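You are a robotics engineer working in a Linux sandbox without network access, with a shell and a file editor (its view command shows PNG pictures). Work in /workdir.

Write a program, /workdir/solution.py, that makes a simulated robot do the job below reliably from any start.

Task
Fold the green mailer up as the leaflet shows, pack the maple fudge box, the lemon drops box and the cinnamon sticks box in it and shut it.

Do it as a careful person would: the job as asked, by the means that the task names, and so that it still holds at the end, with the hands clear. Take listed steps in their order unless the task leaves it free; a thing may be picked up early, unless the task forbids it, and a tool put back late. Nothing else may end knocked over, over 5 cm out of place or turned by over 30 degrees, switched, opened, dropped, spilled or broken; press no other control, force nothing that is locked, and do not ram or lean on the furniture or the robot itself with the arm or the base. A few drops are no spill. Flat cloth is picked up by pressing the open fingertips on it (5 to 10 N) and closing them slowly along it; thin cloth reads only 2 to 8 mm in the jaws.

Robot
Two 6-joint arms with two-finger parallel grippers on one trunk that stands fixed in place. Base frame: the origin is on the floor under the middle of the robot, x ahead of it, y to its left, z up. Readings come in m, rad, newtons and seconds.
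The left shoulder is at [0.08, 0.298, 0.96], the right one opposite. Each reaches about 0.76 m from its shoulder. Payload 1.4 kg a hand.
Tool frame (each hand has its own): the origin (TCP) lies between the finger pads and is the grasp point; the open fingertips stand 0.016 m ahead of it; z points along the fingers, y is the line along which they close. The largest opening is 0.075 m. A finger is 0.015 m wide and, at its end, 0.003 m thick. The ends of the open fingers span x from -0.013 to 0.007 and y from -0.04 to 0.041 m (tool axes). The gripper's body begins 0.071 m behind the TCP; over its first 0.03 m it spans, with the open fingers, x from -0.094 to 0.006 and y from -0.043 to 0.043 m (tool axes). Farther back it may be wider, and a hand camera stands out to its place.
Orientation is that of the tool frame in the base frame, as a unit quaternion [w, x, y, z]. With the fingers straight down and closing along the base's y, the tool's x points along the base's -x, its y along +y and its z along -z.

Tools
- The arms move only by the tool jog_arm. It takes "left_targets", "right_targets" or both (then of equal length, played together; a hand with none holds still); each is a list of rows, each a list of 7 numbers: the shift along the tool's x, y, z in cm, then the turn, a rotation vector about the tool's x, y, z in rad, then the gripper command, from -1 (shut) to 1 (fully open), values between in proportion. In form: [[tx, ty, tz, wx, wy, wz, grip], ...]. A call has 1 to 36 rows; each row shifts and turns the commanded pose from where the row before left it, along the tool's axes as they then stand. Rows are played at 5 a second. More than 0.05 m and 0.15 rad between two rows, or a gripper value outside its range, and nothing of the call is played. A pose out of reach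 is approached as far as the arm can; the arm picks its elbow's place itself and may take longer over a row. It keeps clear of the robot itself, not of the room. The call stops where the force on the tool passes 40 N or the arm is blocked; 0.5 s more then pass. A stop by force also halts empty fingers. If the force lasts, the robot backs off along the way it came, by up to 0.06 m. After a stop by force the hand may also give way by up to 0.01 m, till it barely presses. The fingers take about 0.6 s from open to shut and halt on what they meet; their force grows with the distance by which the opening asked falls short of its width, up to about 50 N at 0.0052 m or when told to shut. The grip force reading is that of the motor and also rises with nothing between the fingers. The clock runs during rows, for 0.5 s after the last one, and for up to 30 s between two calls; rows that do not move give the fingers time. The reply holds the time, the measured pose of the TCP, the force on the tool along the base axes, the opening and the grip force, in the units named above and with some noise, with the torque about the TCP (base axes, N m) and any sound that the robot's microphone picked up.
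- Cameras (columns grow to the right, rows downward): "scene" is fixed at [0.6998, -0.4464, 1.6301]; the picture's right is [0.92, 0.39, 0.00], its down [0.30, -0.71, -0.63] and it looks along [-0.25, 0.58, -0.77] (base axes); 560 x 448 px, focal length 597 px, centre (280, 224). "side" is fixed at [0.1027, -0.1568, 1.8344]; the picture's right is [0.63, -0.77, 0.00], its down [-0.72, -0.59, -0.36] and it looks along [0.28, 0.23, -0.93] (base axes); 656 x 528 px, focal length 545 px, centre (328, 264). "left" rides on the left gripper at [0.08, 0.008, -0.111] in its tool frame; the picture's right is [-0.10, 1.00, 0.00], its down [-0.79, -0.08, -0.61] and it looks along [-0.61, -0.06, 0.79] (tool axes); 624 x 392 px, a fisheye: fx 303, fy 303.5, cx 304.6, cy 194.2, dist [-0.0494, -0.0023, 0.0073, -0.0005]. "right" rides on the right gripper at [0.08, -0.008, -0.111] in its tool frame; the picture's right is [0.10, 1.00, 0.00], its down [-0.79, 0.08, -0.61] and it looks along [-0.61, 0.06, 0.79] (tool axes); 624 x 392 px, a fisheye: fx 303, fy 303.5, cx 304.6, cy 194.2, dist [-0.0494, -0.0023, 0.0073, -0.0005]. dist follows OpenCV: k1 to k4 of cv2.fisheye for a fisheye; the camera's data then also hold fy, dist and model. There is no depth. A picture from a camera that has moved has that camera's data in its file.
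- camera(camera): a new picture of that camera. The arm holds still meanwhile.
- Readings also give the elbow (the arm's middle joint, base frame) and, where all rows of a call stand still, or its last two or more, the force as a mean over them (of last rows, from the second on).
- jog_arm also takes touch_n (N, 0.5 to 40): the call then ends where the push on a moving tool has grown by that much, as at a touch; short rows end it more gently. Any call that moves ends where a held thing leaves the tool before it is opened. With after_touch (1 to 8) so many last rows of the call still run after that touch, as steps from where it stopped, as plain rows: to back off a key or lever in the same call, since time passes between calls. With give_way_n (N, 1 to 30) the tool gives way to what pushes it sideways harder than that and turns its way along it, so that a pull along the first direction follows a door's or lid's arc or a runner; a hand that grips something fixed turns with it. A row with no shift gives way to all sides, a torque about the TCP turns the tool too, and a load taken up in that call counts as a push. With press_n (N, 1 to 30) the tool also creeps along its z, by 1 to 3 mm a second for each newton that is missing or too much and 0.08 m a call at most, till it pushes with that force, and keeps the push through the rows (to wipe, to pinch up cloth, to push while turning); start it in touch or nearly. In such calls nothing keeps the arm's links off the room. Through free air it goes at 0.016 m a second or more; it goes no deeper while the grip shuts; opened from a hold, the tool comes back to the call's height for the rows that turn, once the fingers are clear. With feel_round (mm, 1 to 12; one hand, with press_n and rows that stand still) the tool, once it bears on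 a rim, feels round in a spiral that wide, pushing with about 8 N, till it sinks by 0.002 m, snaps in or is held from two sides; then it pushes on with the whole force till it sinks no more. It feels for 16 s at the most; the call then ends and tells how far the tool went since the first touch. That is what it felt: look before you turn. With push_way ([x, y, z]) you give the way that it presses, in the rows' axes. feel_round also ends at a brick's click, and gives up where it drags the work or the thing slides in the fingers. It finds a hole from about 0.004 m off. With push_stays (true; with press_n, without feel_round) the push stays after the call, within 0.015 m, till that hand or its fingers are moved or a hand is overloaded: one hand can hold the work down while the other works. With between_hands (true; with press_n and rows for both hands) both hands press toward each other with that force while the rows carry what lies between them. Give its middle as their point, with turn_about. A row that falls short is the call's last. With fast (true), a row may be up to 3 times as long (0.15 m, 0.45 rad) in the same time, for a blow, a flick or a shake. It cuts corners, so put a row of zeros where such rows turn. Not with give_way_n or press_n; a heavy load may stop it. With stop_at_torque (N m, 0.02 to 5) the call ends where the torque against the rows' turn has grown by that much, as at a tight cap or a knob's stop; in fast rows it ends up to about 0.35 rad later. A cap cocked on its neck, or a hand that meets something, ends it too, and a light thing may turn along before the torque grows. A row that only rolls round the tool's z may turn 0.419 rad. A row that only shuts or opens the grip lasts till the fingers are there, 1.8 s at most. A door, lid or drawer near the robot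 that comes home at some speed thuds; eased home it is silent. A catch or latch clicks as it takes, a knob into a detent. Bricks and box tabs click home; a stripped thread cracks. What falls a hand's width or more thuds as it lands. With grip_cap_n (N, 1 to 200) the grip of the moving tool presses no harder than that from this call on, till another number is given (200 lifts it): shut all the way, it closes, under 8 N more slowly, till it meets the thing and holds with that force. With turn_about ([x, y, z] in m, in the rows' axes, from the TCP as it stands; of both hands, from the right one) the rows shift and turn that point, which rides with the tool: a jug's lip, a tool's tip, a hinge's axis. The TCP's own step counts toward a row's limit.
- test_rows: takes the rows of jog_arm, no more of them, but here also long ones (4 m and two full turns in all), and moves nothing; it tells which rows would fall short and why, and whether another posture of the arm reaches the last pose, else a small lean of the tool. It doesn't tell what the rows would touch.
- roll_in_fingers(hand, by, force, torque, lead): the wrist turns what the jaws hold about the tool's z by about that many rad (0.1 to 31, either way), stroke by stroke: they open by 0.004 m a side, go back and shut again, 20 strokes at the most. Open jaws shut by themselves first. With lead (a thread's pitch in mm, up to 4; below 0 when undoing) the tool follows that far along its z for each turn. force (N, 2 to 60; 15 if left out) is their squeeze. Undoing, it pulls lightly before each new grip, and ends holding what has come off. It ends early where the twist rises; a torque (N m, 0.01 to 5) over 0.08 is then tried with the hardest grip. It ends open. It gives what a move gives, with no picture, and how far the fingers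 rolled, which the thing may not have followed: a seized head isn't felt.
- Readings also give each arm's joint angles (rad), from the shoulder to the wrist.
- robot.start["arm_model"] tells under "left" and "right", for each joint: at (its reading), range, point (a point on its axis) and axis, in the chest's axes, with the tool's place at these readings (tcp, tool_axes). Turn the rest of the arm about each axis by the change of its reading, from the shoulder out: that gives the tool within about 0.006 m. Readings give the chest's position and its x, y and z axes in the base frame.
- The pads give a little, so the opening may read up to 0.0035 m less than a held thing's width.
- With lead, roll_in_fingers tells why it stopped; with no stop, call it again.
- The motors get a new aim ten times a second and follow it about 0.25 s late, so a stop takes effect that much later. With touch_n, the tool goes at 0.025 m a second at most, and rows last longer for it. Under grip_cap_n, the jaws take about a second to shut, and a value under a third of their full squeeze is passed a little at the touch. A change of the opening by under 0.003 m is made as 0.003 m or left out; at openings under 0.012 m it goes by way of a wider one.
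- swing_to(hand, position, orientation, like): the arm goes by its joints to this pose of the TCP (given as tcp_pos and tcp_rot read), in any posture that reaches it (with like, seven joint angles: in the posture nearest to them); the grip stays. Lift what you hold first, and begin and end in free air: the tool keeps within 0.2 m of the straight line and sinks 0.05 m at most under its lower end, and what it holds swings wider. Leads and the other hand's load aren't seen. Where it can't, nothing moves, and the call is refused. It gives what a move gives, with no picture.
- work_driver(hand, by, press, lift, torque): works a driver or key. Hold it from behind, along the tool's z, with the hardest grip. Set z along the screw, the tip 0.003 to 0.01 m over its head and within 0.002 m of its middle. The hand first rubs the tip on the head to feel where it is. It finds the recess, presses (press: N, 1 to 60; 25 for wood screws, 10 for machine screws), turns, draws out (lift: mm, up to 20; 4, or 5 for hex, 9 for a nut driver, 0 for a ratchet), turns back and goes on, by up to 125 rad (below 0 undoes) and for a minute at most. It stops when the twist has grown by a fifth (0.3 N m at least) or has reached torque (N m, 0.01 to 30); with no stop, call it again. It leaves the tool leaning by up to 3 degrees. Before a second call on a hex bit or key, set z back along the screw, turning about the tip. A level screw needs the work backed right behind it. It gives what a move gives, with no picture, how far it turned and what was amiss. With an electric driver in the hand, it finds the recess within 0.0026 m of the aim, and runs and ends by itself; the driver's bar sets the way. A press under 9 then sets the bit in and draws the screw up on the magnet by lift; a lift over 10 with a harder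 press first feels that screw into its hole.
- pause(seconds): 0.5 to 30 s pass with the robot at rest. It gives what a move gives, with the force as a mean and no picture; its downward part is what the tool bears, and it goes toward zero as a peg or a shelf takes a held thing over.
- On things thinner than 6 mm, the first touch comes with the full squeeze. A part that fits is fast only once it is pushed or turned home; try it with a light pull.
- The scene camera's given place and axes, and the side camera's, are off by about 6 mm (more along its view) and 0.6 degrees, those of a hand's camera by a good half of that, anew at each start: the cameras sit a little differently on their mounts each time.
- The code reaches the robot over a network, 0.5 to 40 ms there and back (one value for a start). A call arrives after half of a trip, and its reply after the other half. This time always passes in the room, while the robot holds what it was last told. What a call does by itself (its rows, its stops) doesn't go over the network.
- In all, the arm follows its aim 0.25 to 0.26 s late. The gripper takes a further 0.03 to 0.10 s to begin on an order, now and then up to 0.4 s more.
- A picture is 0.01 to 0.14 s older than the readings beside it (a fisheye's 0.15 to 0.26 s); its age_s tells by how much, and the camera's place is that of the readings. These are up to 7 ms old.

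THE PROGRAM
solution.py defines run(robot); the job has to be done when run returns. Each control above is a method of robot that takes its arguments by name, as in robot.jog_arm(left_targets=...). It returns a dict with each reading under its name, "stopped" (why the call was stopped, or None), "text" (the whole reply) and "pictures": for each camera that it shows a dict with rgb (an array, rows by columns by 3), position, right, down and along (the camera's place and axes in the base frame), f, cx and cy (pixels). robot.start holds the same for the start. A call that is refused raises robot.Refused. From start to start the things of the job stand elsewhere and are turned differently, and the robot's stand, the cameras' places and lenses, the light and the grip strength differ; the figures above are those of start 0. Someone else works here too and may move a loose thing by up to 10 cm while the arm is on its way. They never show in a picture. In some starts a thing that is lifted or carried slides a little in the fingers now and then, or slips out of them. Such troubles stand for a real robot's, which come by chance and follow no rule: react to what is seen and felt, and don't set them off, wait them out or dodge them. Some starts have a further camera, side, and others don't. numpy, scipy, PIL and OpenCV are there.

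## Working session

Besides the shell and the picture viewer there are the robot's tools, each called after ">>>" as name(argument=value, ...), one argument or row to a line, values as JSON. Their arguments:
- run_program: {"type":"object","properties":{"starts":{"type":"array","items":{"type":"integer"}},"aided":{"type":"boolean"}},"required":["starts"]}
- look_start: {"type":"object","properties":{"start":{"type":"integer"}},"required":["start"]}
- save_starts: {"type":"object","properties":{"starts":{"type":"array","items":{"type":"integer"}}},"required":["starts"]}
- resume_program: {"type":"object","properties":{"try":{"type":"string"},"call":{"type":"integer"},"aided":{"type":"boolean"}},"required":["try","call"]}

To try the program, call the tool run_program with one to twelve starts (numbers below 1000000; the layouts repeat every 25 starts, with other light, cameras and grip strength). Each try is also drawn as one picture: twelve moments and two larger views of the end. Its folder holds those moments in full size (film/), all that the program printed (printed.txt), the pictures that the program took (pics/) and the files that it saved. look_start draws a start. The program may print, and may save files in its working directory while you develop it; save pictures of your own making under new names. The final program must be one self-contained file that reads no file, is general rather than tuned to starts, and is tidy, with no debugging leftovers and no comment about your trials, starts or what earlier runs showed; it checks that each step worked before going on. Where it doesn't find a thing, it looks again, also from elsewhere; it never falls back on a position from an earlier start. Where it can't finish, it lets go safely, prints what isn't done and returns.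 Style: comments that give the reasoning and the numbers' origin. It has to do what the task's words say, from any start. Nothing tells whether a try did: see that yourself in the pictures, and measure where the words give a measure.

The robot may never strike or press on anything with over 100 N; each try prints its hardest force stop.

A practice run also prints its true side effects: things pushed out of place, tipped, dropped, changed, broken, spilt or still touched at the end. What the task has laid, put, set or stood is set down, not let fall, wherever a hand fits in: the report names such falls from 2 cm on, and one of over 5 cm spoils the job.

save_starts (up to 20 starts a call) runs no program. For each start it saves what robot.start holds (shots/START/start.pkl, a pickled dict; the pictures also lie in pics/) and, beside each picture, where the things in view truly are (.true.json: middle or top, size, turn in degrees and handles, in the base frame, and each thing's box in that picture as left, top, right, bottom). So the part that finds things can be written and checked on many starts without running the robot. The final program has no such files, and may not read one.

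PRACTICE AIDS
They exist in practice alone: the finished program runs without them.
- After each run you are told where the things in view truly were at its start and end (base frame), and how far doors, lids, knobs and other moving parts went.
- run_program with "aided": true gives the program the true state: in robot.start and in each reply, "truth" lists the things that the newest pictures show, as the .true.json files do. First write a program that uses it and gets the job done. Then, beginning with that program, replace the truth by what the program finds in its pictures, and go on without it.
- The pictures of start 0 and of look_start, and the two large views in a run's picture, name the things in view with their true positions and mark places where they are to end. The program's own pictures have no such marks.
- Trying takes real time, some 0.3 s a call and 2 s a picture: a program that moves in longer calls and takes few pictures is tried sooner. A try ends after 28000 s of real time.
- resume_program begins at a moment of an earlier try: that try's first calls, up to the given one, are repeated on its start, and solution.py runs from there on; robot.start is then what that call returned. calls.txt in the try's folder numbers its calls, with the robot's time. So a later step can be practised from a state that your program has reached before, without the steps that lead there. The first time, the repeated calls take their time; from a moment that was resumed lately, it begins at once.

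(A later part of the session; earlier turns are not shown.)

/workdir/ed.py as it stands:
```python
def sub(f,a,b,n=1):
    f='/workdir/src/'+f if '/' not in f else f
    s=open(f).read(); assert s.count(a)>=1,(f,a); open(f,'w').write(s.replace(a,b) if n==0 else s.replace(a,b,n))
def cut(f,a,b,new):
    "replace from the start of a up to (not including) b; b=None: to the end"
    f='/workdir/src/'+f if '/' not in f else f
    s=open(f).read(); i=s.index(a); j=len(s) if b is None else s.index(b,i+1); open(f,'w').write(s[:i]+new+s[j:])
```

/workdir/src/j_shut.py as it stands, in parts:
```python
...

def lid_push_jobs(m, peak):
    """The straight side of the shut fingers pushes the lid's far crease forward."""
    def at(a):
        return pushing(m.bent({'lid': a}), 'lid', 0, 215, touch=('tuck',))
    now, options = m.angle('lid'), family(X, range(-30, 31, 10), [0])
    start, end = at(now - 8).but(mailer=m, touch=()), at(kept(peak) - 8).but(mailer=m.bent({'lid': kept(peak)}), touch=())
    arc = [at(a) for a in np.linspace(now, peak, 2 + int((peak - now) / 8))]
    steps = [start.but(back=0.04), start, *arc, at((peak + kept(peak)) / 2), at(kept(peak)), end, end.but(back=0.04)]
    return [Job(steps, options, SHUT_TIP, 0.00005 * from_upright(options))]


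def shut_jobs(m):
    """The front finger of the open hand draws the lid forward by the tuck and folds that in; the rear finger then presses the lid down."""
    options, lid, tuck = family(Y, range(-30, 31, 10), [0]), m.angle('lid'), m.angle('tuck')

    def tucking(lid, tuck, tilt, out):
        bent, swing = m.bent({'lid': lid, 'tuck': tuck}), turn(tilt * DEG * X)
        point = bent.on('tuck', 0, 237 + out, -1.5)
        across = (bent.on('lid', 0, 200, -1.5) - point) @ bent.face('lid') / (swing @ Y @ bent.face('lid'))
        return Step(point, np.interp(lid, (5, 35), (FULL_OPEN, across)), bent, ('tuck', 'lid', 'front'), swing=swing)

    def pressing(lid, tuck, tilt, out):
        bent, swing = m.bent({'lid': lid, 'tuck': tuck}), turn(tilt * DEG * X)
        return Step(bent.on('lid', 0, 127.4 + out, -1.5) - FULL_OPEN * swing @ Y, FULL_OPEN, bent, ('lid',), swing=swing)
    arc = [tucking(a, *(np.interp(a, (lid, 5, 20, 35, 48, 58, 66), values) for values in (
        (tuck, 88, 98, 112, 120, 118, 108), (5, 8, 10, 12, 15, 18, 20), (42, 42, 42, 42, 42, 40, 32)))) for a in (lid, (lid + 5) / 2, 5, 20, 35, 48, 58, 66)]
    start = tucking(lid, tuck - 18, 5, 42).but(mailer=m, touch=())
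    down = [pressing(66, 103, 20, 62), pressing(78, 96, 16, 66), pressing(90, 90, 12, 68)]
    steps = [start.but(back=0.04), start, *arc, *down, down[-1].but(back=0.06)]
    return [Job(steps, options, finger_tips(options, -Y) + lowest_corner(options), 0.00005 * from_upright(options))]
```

```bash
cd /workdir
python - <<'E'
from ed import *
sub('j_shut.py',"""(lid, 5, 20, 35, 48, 58, 66), values) for values in (
        (tuck, 88, 98, 112, 120, 118, 108), (5, 8, 10, 12, 15, 18, 20), (42, 42, 42, 42, 42, 40, 32)))) for a in (lid, (lid + 5) / 2, 5, 20, 35, 48, 58, 66)]""",
"""(lid, 5, 20, 35, 48, 58, 70), values) for values in (
        (tuck, 88, 98, 110, 114, 114, 112), (5, 8, 10, 12, 15, 18, 22), (42, 42, 42, 42, 42, 38, 30)))) for a in (lid, (lid + 5) / 2, 5, 20, 35, 48, 58, 70)]""")
sub('j_shut.py',"[pressing(66, 103, 20, 62), pressing(78, 96, 16, 66), pressing(90, 90, 12, 68)]","[pressing(70, 102, 22, 62), pressing(80, 95, 17, 66), pressing(90, 90, 12, 68)]")
cut('j_shut.py','def lid_push_jobs','def shut_jobs','')
E
cat src/f_see.py
```

```text
# ------------------------------------------------------------------ seeing
# One Kalman filter holds the mailer's state, each arm's joint errors (a lasting part,
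# and a passing part that changes with the posture) and each camera's seat on its mount.
CAMERAS = ('left', 'right', 'scene', 'side')
MAILER = slice(0, 6 + len(CREASES))
LASTING = {hand: slice(MAILER.stop + 12 * k, MAILER.stop + 12 * k + 6) for k, hand in enumerate(HANDS)}
PASSING = {hand: slice(s.stop, s.stop + 6) for hand, s in LASTING.items()}
MOUNT = {name: slice(MAILER.stop + 24 + 6 * k, MAILER.stop + 30 + 6 * k) for k, name in enumerate(CAMERAS)}
PASSING_SIZE = np.array([4, 6, 8, 9, 6, 8]) / 1000
LENS = np.array([0.0805, 0.008, -0.111])
# The fingers' outline as their own camera sees it (mm; y from the pad's face).
FINGER_OUTLINE = np.array([[6, 11.0, -19], [6, 7.9, -10], [5.5, 2.5, 16], [5.5, 0, 16], [-5, 0, 16], [-22.3, 0, -4], [-28, 0, -12]]) / 1000


class View:
    """A picture, and the camera's pose as the filter corrects it."""

    def __init__(self, name, picture, arms):
        self.name, self.data = name, picture
        self.rgb = gaussian_filter(picture['rgb'].astype(np.float32), (0.7, 0.7, 0))
        r, g, b = np.moveaxis(self.rgb, -1, 0)
        self.light = (r + g + b) / 3
        self.excess = g - (r + b) / 2
        self.green = (g - r) / (self.light + 15)    # card about 0.5, grey 0, wood below 0
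        self.read = arms[name].seat if name in HANDS else camera_pose(picture)
        self.arms = {hand: (arm.q_read - arm.slack(), arm.width) for hand, arm in arms.items()}

    def place(self, state):
        self.joints = {hand: q + state[LASTING[hand]] + state[PASSING[hand]] for hand, (q, _) in self.arms.items()}
        p, R = self.read
        if self.name in HANDS:
            self.tool = forward(self.name, self.joints[self.name])
            p, R = self.tool[0] + self.tool[1] @ p, self.tool[1] @ R
        mount = state[MOUNT[self.name]]
        self.eye, self.axes = p + R @ mount[:3], R @ turn(mount[3:])

    def project(self, points):
        d = self.data
        x, y, z = np.moveaxis((points - self.eye) @ self.axes, -1, 0)
        if 'dist' not in d:
            z = np.maximum(z, 1e-3)
            return np.stack([d['cx'] + d['f'] * x / z, d['cy'] + d['f'] * y / z], -1)
        r = np.maximum(np.hypot(x, y), 1e-9)
        a = np.minimum(np.arctan2(r, z), 1.5)
        s = a * np.polyval([*d['dist'][::-1], 1], a * a) / r
        return np.stack([d['cx'] + d['f'] * x * s, d['cy'] + d['fy'] * y * s], -1)

    def rays(self, pixels):
        d = self.data
        u = (pixels - [d['cx'], d['cy']]) / [d['f'], d.get('fy', d['f'])]
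        r = np.maximum(np.linalg.norm(u, axis=-1, keepdims=True), 1e-9)
        a = np.arctan(r)
        if 'dist' in d:
            for _ in range(6):
                a = r / np.polyval([*d['dist'][::-1], 1], a * a)
        return np.concatenate([u / r * np.sin(a), np.cos(a)], -1) @ self.axes.T

    def sample(self, image, pixels):
        return map_coordinates(image, [pixels[..., 1], pixels[..., 0]], order=1, mode='nearest')

    def shows(self, points, pad=0.006):
        """Which points are in the picture and not behind the robot."""
        pixels = self.project(points)
        rows, columns = self.light.shape
        far = np.linalg.norm(points - self.eye, axis=-1)
        rays = (points - self.eye) / far[..., None]
        seen = np.all((pixels > 4) & (pixels < [columns - 5, rows - 5]), -1) & (rays @ self.axes[:, 2] > 0.5)
        for hand, q in self.joints.items():
            opening = self.arms[hand][1]
            if hand == self.name:
                p, R = self.tool[:2]
                mask = np.zeros((rows, columns), np.uint8)
                plate = np.array([[x, y, z] for x in (0.008, -0.094) for y in (-0.062, 0.062) for z in (-0.056, -0.097)])
                for part in (*np.split(finger_points(p, R, opening), 2), p + plate @ R.T):
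                    cv2.fillConvexPoly(mask, cv2.convexHull(self.project(part).astype(np.int32)), 1)
                mask[mask[:, columns // 2].argmax() if opening > 0.03 else rows * 5 // 6:] = 1
                seen &= self.sample(cv2.dilate(mask, np.ones((13, 13), np.uint8)), pixels) == 0
            else:
                centres, radii = arm_bulk(hand, q, opening)
                along = np.clip(rays @ (centres - self.eye).T, 0, far[..., None])
                seen &= np.all(np.linalg.norm(self.eye + along[..., None] * rays[..., None, :] - centres, axis=-1) > radii + pad, -1)
        for low, high in TRUNK:
            a, b = (np.array(low) - self.eye) / rays, (np.array(high) + pad - self.eye) / rays
            enter, leave = np.minimum(a, b).max(-1), np.maximum(a, b).min(-1)
            seen &= ~((enter < leave) & (enter < far) & (leave > 0))
        return seen

    def hits(self, mailer, pixels):
        """The nearest panel along each pixel's ray (-1 for none), and how far off it is."""
        rays = self.rays(pixels)
        which, far = np.full(rays.shape[:-1], -1), np.full(rays.shape[:-1], 9.0)
        for k, (name, panel) in enumerate(PANELS.items()):
            R, t = mailer.frames[name]
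            eye, way = (self.eye - t) @ R, rays @ R
            for z in (-CARD / 2, CARD / 2):
                s = (z - eye[2]) / (way[..., 2] + 1e-12)
                hit = (s > 0) & (s < far) & (panel.outside(eye + s[..., None] * way) < 1e-4)
                which[hit], far[hit] = k, s[hit]
        return which, far

    def camera_motion(self, points):
        """How points seem to move, for each entry of the filter that moves this camera."""
        moves = np.zeros((len(points), MOUNT['side'].stop, 3))
        moves[:, MOUNT[self.name]] = -np.concatenate([self.axes.T + 0 * points[:, None], np.cross(self.axes.T, (points - self.eye)[:, None])], 1)
        if self.name in HANDS:
            moves[:, LASTING[self.name]] = moves[:, PASSING[self.name]] = -np.cross(self.tool[3], points[:, None] - self.tool[2])
        return moves

    def slope(self, points, normals):
        """Pixels along each normal for a metre along each base axis."""
        return dot((self.project(points[:, None] + 1e-4 * np.eye(3)) - self.project(points)[:, None]) / 1e-4, normals[:, None])

    def normals(self, points, along, outward):
        pixels = self.project(points)
        t = unit(self.project(points + 1e-4 * along) - pixels + 1e-12)
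        n = np.c_[t[:, 1], -t[:, 0]]
        return pixels, n * np.sign(dot(self.project(points + 1e-4 * outward) - pixels, n) + 1e-15)[:, None]


def rim_samples():
    rows = []
    for k, panel in enumerate(PANELS.values()):
        for j, (a, e, n) in enumerate(zip(panel.corners, panel.edges, panel.normals)):
            count = int(np.linalg.norm(e) / 0.005)
            rows += [[k, 10 * k + j, *(a + e * (i + 0.5) / count), *unit(e), *n] for i in range(count) if count > 1]
    rows = np.array(rows)
    notch = (np.abs(rows[:, 2]) < 0.014) & (rows[:, 3] < -0.12)
    tabs = (np.abs(rows[:, 2]) > 0.24) & (np.abs(np.abs(rows[:, 3]) - 0.03) < 0.014)
    return rows[~notch & ~tabs]


RIM = rim_samples()


class Edges:
    """The mailer's edges that a view should show, each with its line of search."""

    def __init__(self, view, mailer):
        panel = RIM[:, 0].astype(int)
        R, t = (np.array([mailer.frames[name][k] for name in PANELS])[panel] for k in (0, 1))
        points, along, outward = (np.einsum('nij,nj->ni', R, RIM[:, k:k + 3]) for k in (2, 5, 8))
        points += t
        pixels, normals = view.normals(points, along, outward)
        # of the card's two faces, the one that lies farther out in the picture makes the outline
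        thick = R[:, :, 2] * CARD / 2
        points += thick * np.sign(dot(view.project(points + thick) - pixels, normals))[:, None]
        pixels = view.project(points)
        far = np.linalg.norm(points - view.eye, axis=1)
        (inside, near), (outside, beyond) = (view.hits(mailer, pixels + d * normals) for d in (-1.5, 2.5))
        free = (outside < 0) & (view.hits(mailer, pixels + 6 * normals)[0] < 0)
        keep = view.shows(points) & (inside >= 0) & (near > far - 0.012) & free
        self.points, self.pixels, self.normals, self.far = points[keep], pixels[keep], normals[keep], far[keep]
        self.panel, self.edge, self.free = panel[keep], RIM[keep, 1].astype(int), free[keep]
        moves = view.camera_motion(self.points)
        moves[:, :3], moves[:, 3:6] = np.eye(3), np.cross(np.eye(3), (self.points - mailer.frames['floor'][1])[:, None])
        names = np.array(list(PANELS))[self.panel]
        for name in CREASES:
            R, t = mailer.frames[name]
            moved = np.isin(names, SUBTREE[name])
            moves[moved, INDEX[name]] = np.cross(mailer.hinge(name), self.points[moved] - t - R @ PANELS[name].crease)
        self.slopes = np.einsum('nij,nj->ni', moves, view.slope(self.points, self.normals))


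def find_steps(view, image, pixels, normals, reach):
    """Along each normal, the likeliest step from card to something else: its offset, and whether there is one."""
    s = np.arange(-reach.max(initial=0) // 1 - 3, reach.max(initial=0) + 3.6, 0.5)
    line = pixels[:, None] + normals[:, None] * s[:, None]
    green, excess = view.sample(image, line), view.sample(view.excess, line)
    rows, columns = view.light.shape
    inside = np.all((line > 1) & (line < [columns - 2, rows - 2]), -1)
    mid, before, after = s[4:-4], green[:, :-8], green[:, 8:]
    drop = np.clip(before, -0.3, 0.35) - np.clip(after, -0.3, 0.35)
    fall = excess[:, 3:-5] - excess[:, 5:-3]
    peak = (fall >= np.roll(fall, 1, 1)) & (fall >= np.roll(fall, -1, 1)) & inside[:, :-8] & inside[:, 8:]
    score = drop * peak * (before > 0.12) * (after < 0.55 * before) * (np.abs(mid) <= reach[:, None]) * (drop > 0.15)
    k = np.clip((score * np.exp(-(mid / reach[:, None]) ** 2)).argmax(1), 1, len(mid) - 2)
    n = np.arange(len(k))
    a, b, c = fall[n, k - 1], fall[n, k], fall[n, k + 1]
    return mid[k] + np.clip(0.25 * (c - a) / np.maximum(2 * b - a - c, 1e-6), -0.5, 0.5), score[n, k] > 0


class Tracker:
    def __init__(self, arms):
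        self.arms = arms
        size = np.zeros(MOUNT['side'].stop)
        size[MAILER] = [0.02, 0.02, 0.0003, 0.001, 0.001, 0.1] + [0.002] * len(CREASES)
        for name in CAMERAS:    # the task's figures for the mounts; for the joints, its 2 to 6 degrees
            size[MOUNT[name]] = np.array([0.006, 0.006, 0.009, 0.0105, 0.0105, 0.0105]) * (0.6 if name in HANDS else 1)
        for hand in HANDS:
            size[LASTING[hand]], size[PASSING[hand]] = [0.02, 0.03, 0.04, 0.04, 0.04, 0.04], PASSING_SIZE
        self.state, self.spread = np.zeros(len(size)), np.diag(size ** 2)
        self.posture = {hand: arms[hand].q_read for hand in HANDS}

    @property
    def mailer(self):
        return Mailer(self.state[MAILER])

    def sigma(self, name):
        return np.sqrt(self.spread[INDEX[name], INDEX[name]]) / DEG

    def reset(self, index, value, size):
        self.state[index] = value
        self.spread[index] = self.spread[:, index] = 0
        self.spread[index, index] = size ** 2

    def expect(self, angles, size):
        for name, angle in angles.items():
            self.reset(INDEX[name], angle * DEG, size * DEG)

    def loosen(self, shift, angle):
        """The mailer may have slid by so many metres and turned by so many degrees."""
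        for k, size in ((0, shift), (1, shift), (5, angle * DEG)):
            self.spread[k, k] += size ** 2

    def follow_arms(self):
        for hand, arm in self.arms.items():
            moved = np.abs(arm.q_read - self.posture[hand])
            keep = np.exp(-np.minimum(moved, 0.02) * 10 - moved.sum() / 2)
            s = PASSING[hand]
            self.state[s] *= keep
            self.spread[s] *= keep[:, None]
            self.spread[:, s] *= keep
            self.spread[s, s] += np.diag((1 - keep ** 2) * PASSING_SIZE ** 2)
            self.posture[hand], arm.error = arm.q_read, self.state[LASTING[hand]] + self.state[s]

    def solve(self, state, slopes, offsets, sigmas, groups, scale):
        """One robust Gauss-Newton step. Samples along one edge share their errors, so they count as three."""
        share = np.minimum(1, 3 / np.bincount(groups)[groups]) / sigmas ** 2
        wanted = offsets + slopes @ (state - self.state)
        prior, left = np.linalg.inv(self.spread), offsets
        for k in range(6):
            weight = share / (1 + (left / np.maximum(scale / 1.5 ** k, sigmas)) ** 2) ** 2
            spread = np.linalg.inv(prior + slopes.T * weight @ slopes)
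            change = spread @ (slopes.T @ (weight * wanted))
            left = wanted - slopes @ change
        return self.state + change, spread, left

    def fit(self, views, state=None, rounds=7):
        """Fits the model's edges to the pictures. Gives state, spread and, by panel, the edge samples expected and found."""
        state, spread = self.state if state is None else state, self.spread
        for k in range(rounds):
            parts = []
            for n, view in enumerate(views):
                view.place(state)
                e = Edges(view, Mailer(state[MAILER]))
                pixel = view.data['f'] / e.far / 1000    # pixels to a millimetre
                doubt = np.sqrt(np.maximum(dot(e.slopes @ (spread + self.spread / 4 ** k), e.slopes), 0))
                reach = np.clip(2.5 * doubt + 2 + pixel, 3, 40)
                offsets, found = find_steps(view, view.green, e.pixels, e.normals, reach)
                parts.append((e.slopes, offsets, np.hypot(0.4, 0.45 * pixel), e.edge + 200 * n, reach, found, e.panel))
            slopes, offsets, sigmas, groups, reach, found, panel = map(np.concatenate, zip(*parts))
            good = found.copy()
            if found.any():
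                state, spread, left = self.solve(state, slopes[found], offsets[found], sigmas[found], groups[found], reach[found])
                good[found] = np.abs(left) < 3 * sigmas[found]
                self.left = np.median(np.abs(left))
        return state, spread, np.bincount(panel, minlength=len(PANELS)), np.bincount(panel[good], minlength=len(PANELS))

    def accept(self, state, spread):
        self.state, self.spread = state, (spread + spread.T) / 2
        self.follow_arms()

    def fit_fingers(self, view):
        """Finds a hand camera's seat from its own open fingertips, seen against the card."""
        state, opening = self.state, view.arms[view.name][1]
        # the dark fingers mirror some green, so here the plain excess of green tells card from finger
        card = 0.35 * view.excess / max(10, np.percentile(view.excess[120:240, 180:440], 75))
        t = np.linspace(0.1, 0.9, 6)[:, None]
        local = np.vstack([a + (b - a) * t for a, b in zip(FINGER_OUTLINE, FINGER_OUTLINE[1:])])
        along = np.repeat(np.diff(FINGER_OUTLINE, axis=0), len(t), 0)
        local, along, inward = (np.vstack([v * [1, s, 1] for s in (1, -1)]) for v in
                                (local + opening / 2 * Y, along, [0, 0.005, -0.02] - local))
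        groups, shift = np.arange(len(local)) // len(t), np.zeros((len(local), 2))
        for k, reach in enumerate((4, 4, 3, 3)):
            view.place(state)
            p, R = view.tool[:2]
            points = p + local @ R.T
            pixels, normals = view.normals(points, along @ R.T, inward @ R.T)
            if k == 0:
                tries = np.stack(np.meshgrid(np.arange(-32, 33), np.arange(-26, 27)), -1).reshape(-1, 1, 2)
                fit = np.clip(view.sample(card, pixels + tries - 2 * normals) - view.sample(card, pixels + tries + 2 * normals), -0.3, 0.3)
                shift = np.vstack([np.broadcast_to(tries[half.sum(1).argmax()], (half.shape[1], 2)) for half in np.split(fit, 2, 1)])
            offsets, found = find_steps(view, card, pixels + shift, normals, np.full(len(local), float(reach)))
            offsets, shift = offsets + dot(shift, normals), 0 * shift
            if min(half.mean() for half in np.split(found, 2)) < 0.5:
                return False
            slopes = np.einsum('nij,nj->ni', view.camera_motion(points), view.slope(points, normals))
            slopes[:, :MOUNT['left'].start] = 0
            state, spread, left = self.solve(state, slopes[found], offsets[found], np.full(found.sum(), 0.9), groups[found], np.full(found.sum(), 60.0 if k == 0 else 4.0))
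        self.finger_left = np.array([np.mean(left[groups[found] == g]) if np.any(groups[found] == g) else np.nan for g in range(12)])
        if np.median(np.abs(left)) > 1:
            return False
        self.accept(state, spread)
        return True
```

```bash
cd /workdir; wc -l src/*.py | tail -60; cat mk.sh; cat src/a_arm.py src/b_move.py
```

```text
   109 src/a_arm.py
   172 src/b_move.py
    47 src/c_shape.py
   114 src/d_mailer.py
   133 src/dbg.py
    15 src/e12.py
    12 src/e13.py
    12 src/e14.py
    19 src/e15.py
    18 src/e16.py
    42 src/e17.py
    19 src/e18.py
    28 src/e19.py
    17 src/e20.py
     5 src/e21.py
    13 src/e22.py
    10 src/e23.py
    15 src/e24.py
    11 src/e25.py
     6 src/e26.py
     8 src/e27.py
     9 src/e28.py
    14 src/e29.py
     6 src/e30.py
     7 src/e31.py
     6 src/e32.py
    12 src/e33.py
    13 src/e34.py
   313 src/e_plan.py
   296 src/f_see.py
   385 src/g_act.py
   201 src/h_jobs.py
    73 src/i_pack.py
    69 src/j_shut.py
  2229 total
# usage: mk.sh exp.py [run ckptname]
cd /workdir; cat src/[a-w]_*.py src/dbg.py $1 > solution.py
if [ -n "$2" ]; then echo "CK='$(base64 -w0 runs/$(printf %03d $2)_*/ck_$3.pkl)'" >> solution.py; fi
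python -c "import ast;ast.parse(open('solution.py').read())"
import copy
import itertools
import time

import cv2
import numpy as np
from scipy.ndimage import gaussian_filter, map_coordinates
from scipy.spatial.distance import cdist
from scipy.spatial.transform import Rotation, Slerp

X, Y, Z = np.eye(3)
HANDS = ('left', 'right')
DEG = np.pi / 180


class Failed(Exception):
    """A step that could not be done."""


def turn(v):
    return cv2.Rodrigues(np.asarray(v, float))[0]


def turn_of(R):
    return Rotation.from_matrix(R).as_rotvec()


def unit(v):
    v = np.asarray(v, float)
    return v / np.linalg.norm(v, axis=-1, keepdims=True)


def dot(a, b):
    return (a * b).sum(-1)


def other(hand):
    return 'left' if hand == 'right' else 'right'


# ---------------------------------------------------------------- the arms
# Link lengths (m) and joint ranges (rad) are those of robot.start["arm_model"].
# Joints here: azimuth, shoulder, elbow, wrist pitch, wrist lean, roll.
BASE = {'left': np.array([0.06, 0.3, 0.96]), 'right': np.array([0.06, -0.3, 0.96])}
SHOULDER, UPPER, FORE, BEND, WRIST = 0.02, 0.264, 0.2522, 0.24, 0.074
TCP_OFF = np.array([0.044, 0, 0.1663])
Q_LOW = np.array([-2.58, -1.535, 0.30, -1.535, -1.535, -2.059])
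Q_HIGH = np.array([2.58, 2.059, 3.054, 1.535, 1.535, 2.059])


def forward(hand, q):
    """TCP, tool axes, and each joint's place and axis, for any stack of joint vectors."""
    q = np.asarray(q, float)
    az, sh, el, pitch, lean, roll = (q[..., i, None] for i in range(6))
    out = np.cos(az) * X + np.sin(az) * Y
    across = np.cos(az) * Y - np.sin(az) * X

    def link(a):
        return np.sin(a) * out + np.cos(a) * Z
    p0 = BASE[hand] + 0 * out
    p1 = p0 + SHOULDER * out
    p2 = p1 + UPPER * link(sh)
    p3 = p2 + FORE * link(sh + el - BEND)
    d, hinge = link(sh + el + pitch), link(sh + el + pitch - np.pi / 2)
    p4 = p3 + WRIST * d
    z = np.cos(lean) * d + np.sin(lean) * across
    x = np.sin(roll) * np.cross(z, hinge) - np.cos(roll) * hinge
    R = np.stack([x, np.cross(z, x), z], -1)
    return (p4 + R @ TCP_OFF, R, np.stack([p0, p1, p2, p3, p4, p4], -2),
            np.stack([Z + 0 * out, across, across, across, hinge, -z], -2))


def inverse(hand, p, R):
    """Joint vectors for tool poses; out of reach, the elbow falls below its range."""
    x, z = R[..., 0], R[..., 2]
    w = p - R @ TCP_OFF - BASE[hand]
    az = np.arctan2(w[..., 1], w[..., 0])
    out = np.stack([np.cos(az), np.sin(az), 0 * az], -1)
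    lean = np.arcsin(np.clip(dot(z, np.cross(Z, out)), -1, 1))
    total = np.arctan2(dot(z, out), z[..., 2]) % (2 * np.pi)
    hinge = np.sin(total)[..., None] * Z - np.cos(total)[..., None] * out
    roll = np.arctan2(dot(x, np.cross(z, hinge)), -dot(x, hinge))
    r = dot(w, out) - WRIST * np.sin(total) - SHOULDER
    h = w[..., 2] - WRIST * np.cos(total)
    bend = np.arccos(np.clip((r * r + h * h - UPPER ** 2 - FORE ** 2) / (2 * UPPER * FORE), -1, 1))
    sh = np.arctan2(r, h) - np.arctan2(FORE * np.sin(bend), UPPER + FORE * np.cos(bend))
    return np.stack([az, sh, bend + BEND, total - sh - bend - BEND, lean, roll], -1)


def jacobian(hand, q):
    p, _, at, axes = forward(hand, q)
    return np.vstack([np.cross(axes, p - at).T, axes.T])


def wrist_lever(hand, q):
    """The longest lever that an upright force at the fingertips has on a wrist joint."""
    p, R, at, axes = forward(hand, q)
    return np.abs(np.cross(axes, (p + 0.016 * R[..., 2])[..., None, :] - at)[..., 3:, 2]).max(-1)


def joint_room(q):
    return np.minimum(q - Q_LOW, Q_HIGH - q).min(-1)


def tool_axes(along, close):
    """Tool orientation with the fingers along one direction, closing nearest to another."""
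    z = unit(along)
    y = unit(close - dot(z, close)[..., None] * z)
    return np.stack([np.cross(y, z), y, z], -1)


# ------------------------------------------------------------------ motion
# Each joint stops short of its aim by a dead band (friction over stiffness), so the
# aim is led by that much in the way the joint moves. A wanted push F is asked for as
# the joint deflection J'F / stiffness, which presses without dragging the tip along.
DEAD_BAND = np.array([7.5, 4, 9.6, 11.5, 12, 11.4]) / 1000    # measured by moving to and fro; it grows
DEAD_BAND_RISE = np.array([0, 53, 20, 66, 200, 0]) / 1000    # by this for each metre of the hand's lever on a joint
PLAY = np.array([2, 0, 0, 6, 6, 9]) / 1000    # a link trails its motor by this much more
SAG = np.array([0, 0.002, 0.005, 0, 0, 0])
STIFFNESS = np.array([80, 80, 80, 10, 10, 10.])
TRIM = np.array([3, 4, 3, 1.8, 1.5, 1.0]) / STIFFNESS    # torques for about 8 N at the fingertips
FULL_OPEN = 0.075
NO_FORCE = np.zeros(6)    # force, and torque about the TCP


def between(a, b, step, angle, least=1):
    """Poses after a, up to b, along the straight line."""
    w = turn_of(a[1].T @ b[1])
    n = int(max(least, np.ceil(np.linalg.norm(b[0] - a[0]) / step), np.ceil(np.linalg.norm(w) / angle)))
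    return [(a[0] + (b[0] - a[0]) * k / n, a[1] @ turn(w * k / n)) for k in range(1, n + 1)]


def most_press(hand, q):
    """The hardest downward push at a posture: an arm that is 0.1 m short of its aim counts as blocked."""
    J = jacobian(hand, q)[:3]
    return 0.075 / np.linalg.norm(J @ (J[2] / STIFFNESS))


def camera_pose(picture):
    axes = np.array([picture[k] for k in ('right', 'down', 'along')]).T
    return np.array(picture['position']), Rotation.from_matrix(axes).as_matrix()


class Arm:
    """What one arm was last told, and what it was meant to do by that."""

    def __init__(self, hand, reading):
        self.hand, self.opening = hand, FULL_OPEN
        self.lost = False    # a row fell short, so the robot's commanded pose may not be the one sent
        self.carried = None    # points of the box in its jaws, in tool axes
        self.error = np.zeros(6)    # true joint angles less those read
        self.read(reading)
        self.restart()
        if hand in reading.get('pictures', ()):
            (p, R), (eye, axes) = self.pose_read, camera_pose(reading['pictures'][hand])
            self.seat = R.T @ (eye - p), R.T @ axes    # of the hand's camera

    def read(self, reading):
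        w, x, y, z = reading[self.hand + '_tcp_rot']
        self.pose_read = (np.array(reading[self.hand + '_tcp_pos']), Rotation.from_quat([x, y, z, w]).as_matrix())
        self.q_read = inverse(self.hand, *self.pose_read)
        self.width = reading[self.hand + '_grip_width']
        self.load = np.array(reading[self.hand + '_contact_force'])

    def restart(self):
        """At the start and after a stop, the robot counts rows from where the tool stands."""
        self.sent, self.aim = self.pose_read, self.q_read
        self.lead, self.trim, self.force = np.zeros(6), np.zeros(6), NO_FORCE
        self.wanted = self.pose()

    def slack(self):
        return PLAY * self.lead

    def joints(self):
        return self.q_read + self.error - self.slack()

    def pose(self):
        return forward(self.hand, self.joints())[:2]

    def correct(self, gain=0.8, most=1.0):
        """Adds what the joints fell short by to their aim: called often, this stiffens the arm up to a limit."""
        miss = inverse(self.hand, *self.wanted) - self.joints()
        miss[np.abs(miss) < [0.001, 0.001, 0.0015, 0.003, 0.003, 0.006]] = 0    # under 0.5 mm at the fingertips
        limit = TRIM * [most, most, most, 1, 1, 1]    # a wrist that is asked for more counts as blocked
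        self.trim = np.clip(self.trim + gain * miss, -limit, limit)
        self.lead += 0.5 * np.abs(np.sign(miss)) * (np.sign(miss) - self.lead)    # half the way only, so as not to overshoot

    def rows(self, p, R, opening, force):
        """The jog rows that bring the tool to a true pose, pushing with a force."""
        q = inverse(self.hand, p, R) - self.error
        aim = q + jacobian(self.hand, q).T @ force / STIFFNESS
        _, axes, at, about = forward(self.hand, q)
        band = DEAD_BAND + DEAD_BAND_RISE * np.abs(np.cross(about, at[4] + 0.04 * axes[:, 2] - at)[:, 2])
        self.lead = np.clip(self.lead + 3 * (aim - self.aim) / band, -1, 1)
        self.aim, self.wanted, self.opening, self.force = aim, (p, R), opening, force
        goal = forward(self.hand, np.clip(aim + self.trim + band * self.lead + self.slack() - SAG, Q_LOW, Q_HIGH))[:2]
        rows = []
        for p1, R1 in between(self.sent, goal, 0.049, 0.149):
            p0, R0 = self.sent
            rows.append([*(100 * R0.T @ (p1 - p0)).tolist(), *turn_of(R0.T @ R1).tolist(),
                         float(np.clip(2 * opening / FULL_OPEN - 1, -1, 1))])
            self.sent = p1, R1
        return rows

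    def line(self, p=None, R=None, opening=None, force=NO_FORCE, step=0.03, least=1, start=None, evenly=False):
        """Waypoints along a straight line, with the force changing evenly."""
        p0, R0, open0, f0 = start or (*self.wanted, self.opening, self.force)
        poses = between((p0, R0), (p0 if p is None else p, R0 if R is None else R), step, 0.1, least)
        opening = open0 if opening is None else opening
        shares = np.arange(1, len(poses) + 1) / len(poses)
        return [(*pose, open0 + (opening - open0) * (k if evenly else 1), f0 + (force - f0) * k) for k, pose in zip(shares, poses)]


class Body:
    def __init__(self, robot):
        self.robot, self.reply, self.clicks = robot, robot.start, 0
        self.arms = {hand: Arm(hand, robot.start) for hand in HANDS}

    def call(self, control, **arguments):
        self.reply = getattr(self.robot, control)(**arguments)
        self.clicks += str(self.reply.get('heard')).count('click')
        for arm in self.arms.values():
            arm.read(self.reply)
        return self.reply

    def wait(self, seconds):
        self.call('pause', seconds=seconds)

    def play(self, paths, **options):
        """Plays waypoints of one or both hands; the shorter list waits at its end."""
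        n = max(map(len, paths.values()))
        rows = {hand: [] for hand in paths}
        for k in range(n):
            new = {hand: self.arms[hand].rows(*path[min(k, len(path) - 1)]) for hand, path in paths.items()}
            for hand, r in new.items():
                rows[hand] += r + [[0.0] * 6 + r[-1][6:]] * (max(map(len, new.values())) - len(r))
        for k in range(0, max(map(len, rows.values())), 36):
            self.call('jog_arm', **{hand + '_targets': r[k:k + 36] for hand, r in rows.items()}, **options)
            for hand in paths:
                self.arms[hand].lost |= any(key.startswith(hand + ' hand out of reach') for key in self.reply)
                for key in self.reply:
                    if key.startswith(hand + ' hand out of reach'): print(key[:10], key[58:], self.reply[key])
            for hand in paths:
                a = self.arms[hand]; e = np.linalg.norm(a.sent[0] - a.pose_read[0]); dq = inverse(hand, *a.sent) - a.q_read
                if k + 36 >= len(rows[hand]) and (e > 0.075 or self.reply['stopped']): print('  lag', hand, round(e * 1000), dq.round(2))
            if self.reply['stopped']:
                print('Stopped:', self.reply['stopped'][:70])
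                self.resume([hand for hand in HANDS if hand not in paths])
                return False
            if any(self.arms[hand].lost for hand in paths):
                for hand in paths:
                    if self.arms[hand].lost:
                        self.recover(hand)
                return False
        return True

    def resume(self, resting):
        """A stop takes the push off both arms; a resting hand that held the mailer down presses again."""
        pushes = {hand: (*arm.wanted, arm.opening, arm.force) for hand, arm in self.arms.items() if hand in resting and arm.force.any()}
        for arm in self.arms.values():
            arm.restart()
        for hand, push in pushes.items():
            any(self.move(hand, *push, least=3) for _ in range(3))

    def recover(self, hand):
        """Makes the commanded pose a known one again, by swinging to where the tool is."""
        arm = self.arms[hand]
        try:
            self.call('swing_to', hand=hand, position=self.reply[hand + '_tcp_pos'], orientation=self.reply[hand + '_tcp_rot'],
                      like=self.reply[hand + '_joint angles'])
        except self.robot.Refused as e:
            print('refused', e)
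            return
        arm.restart()
        arm.lost = False

    def move(self, hand, p=None, R=None, opening=None, force=NO_FORCE, step=0.03, least=1, **options):
        return self.play({hand: self.arms[hand].line(p, R, opening, np.asarray(force, float), step, least)}, **options)

    def picture(self, camera):
        return self.robot.camera(camera=camera)['pictures'][camera]
```

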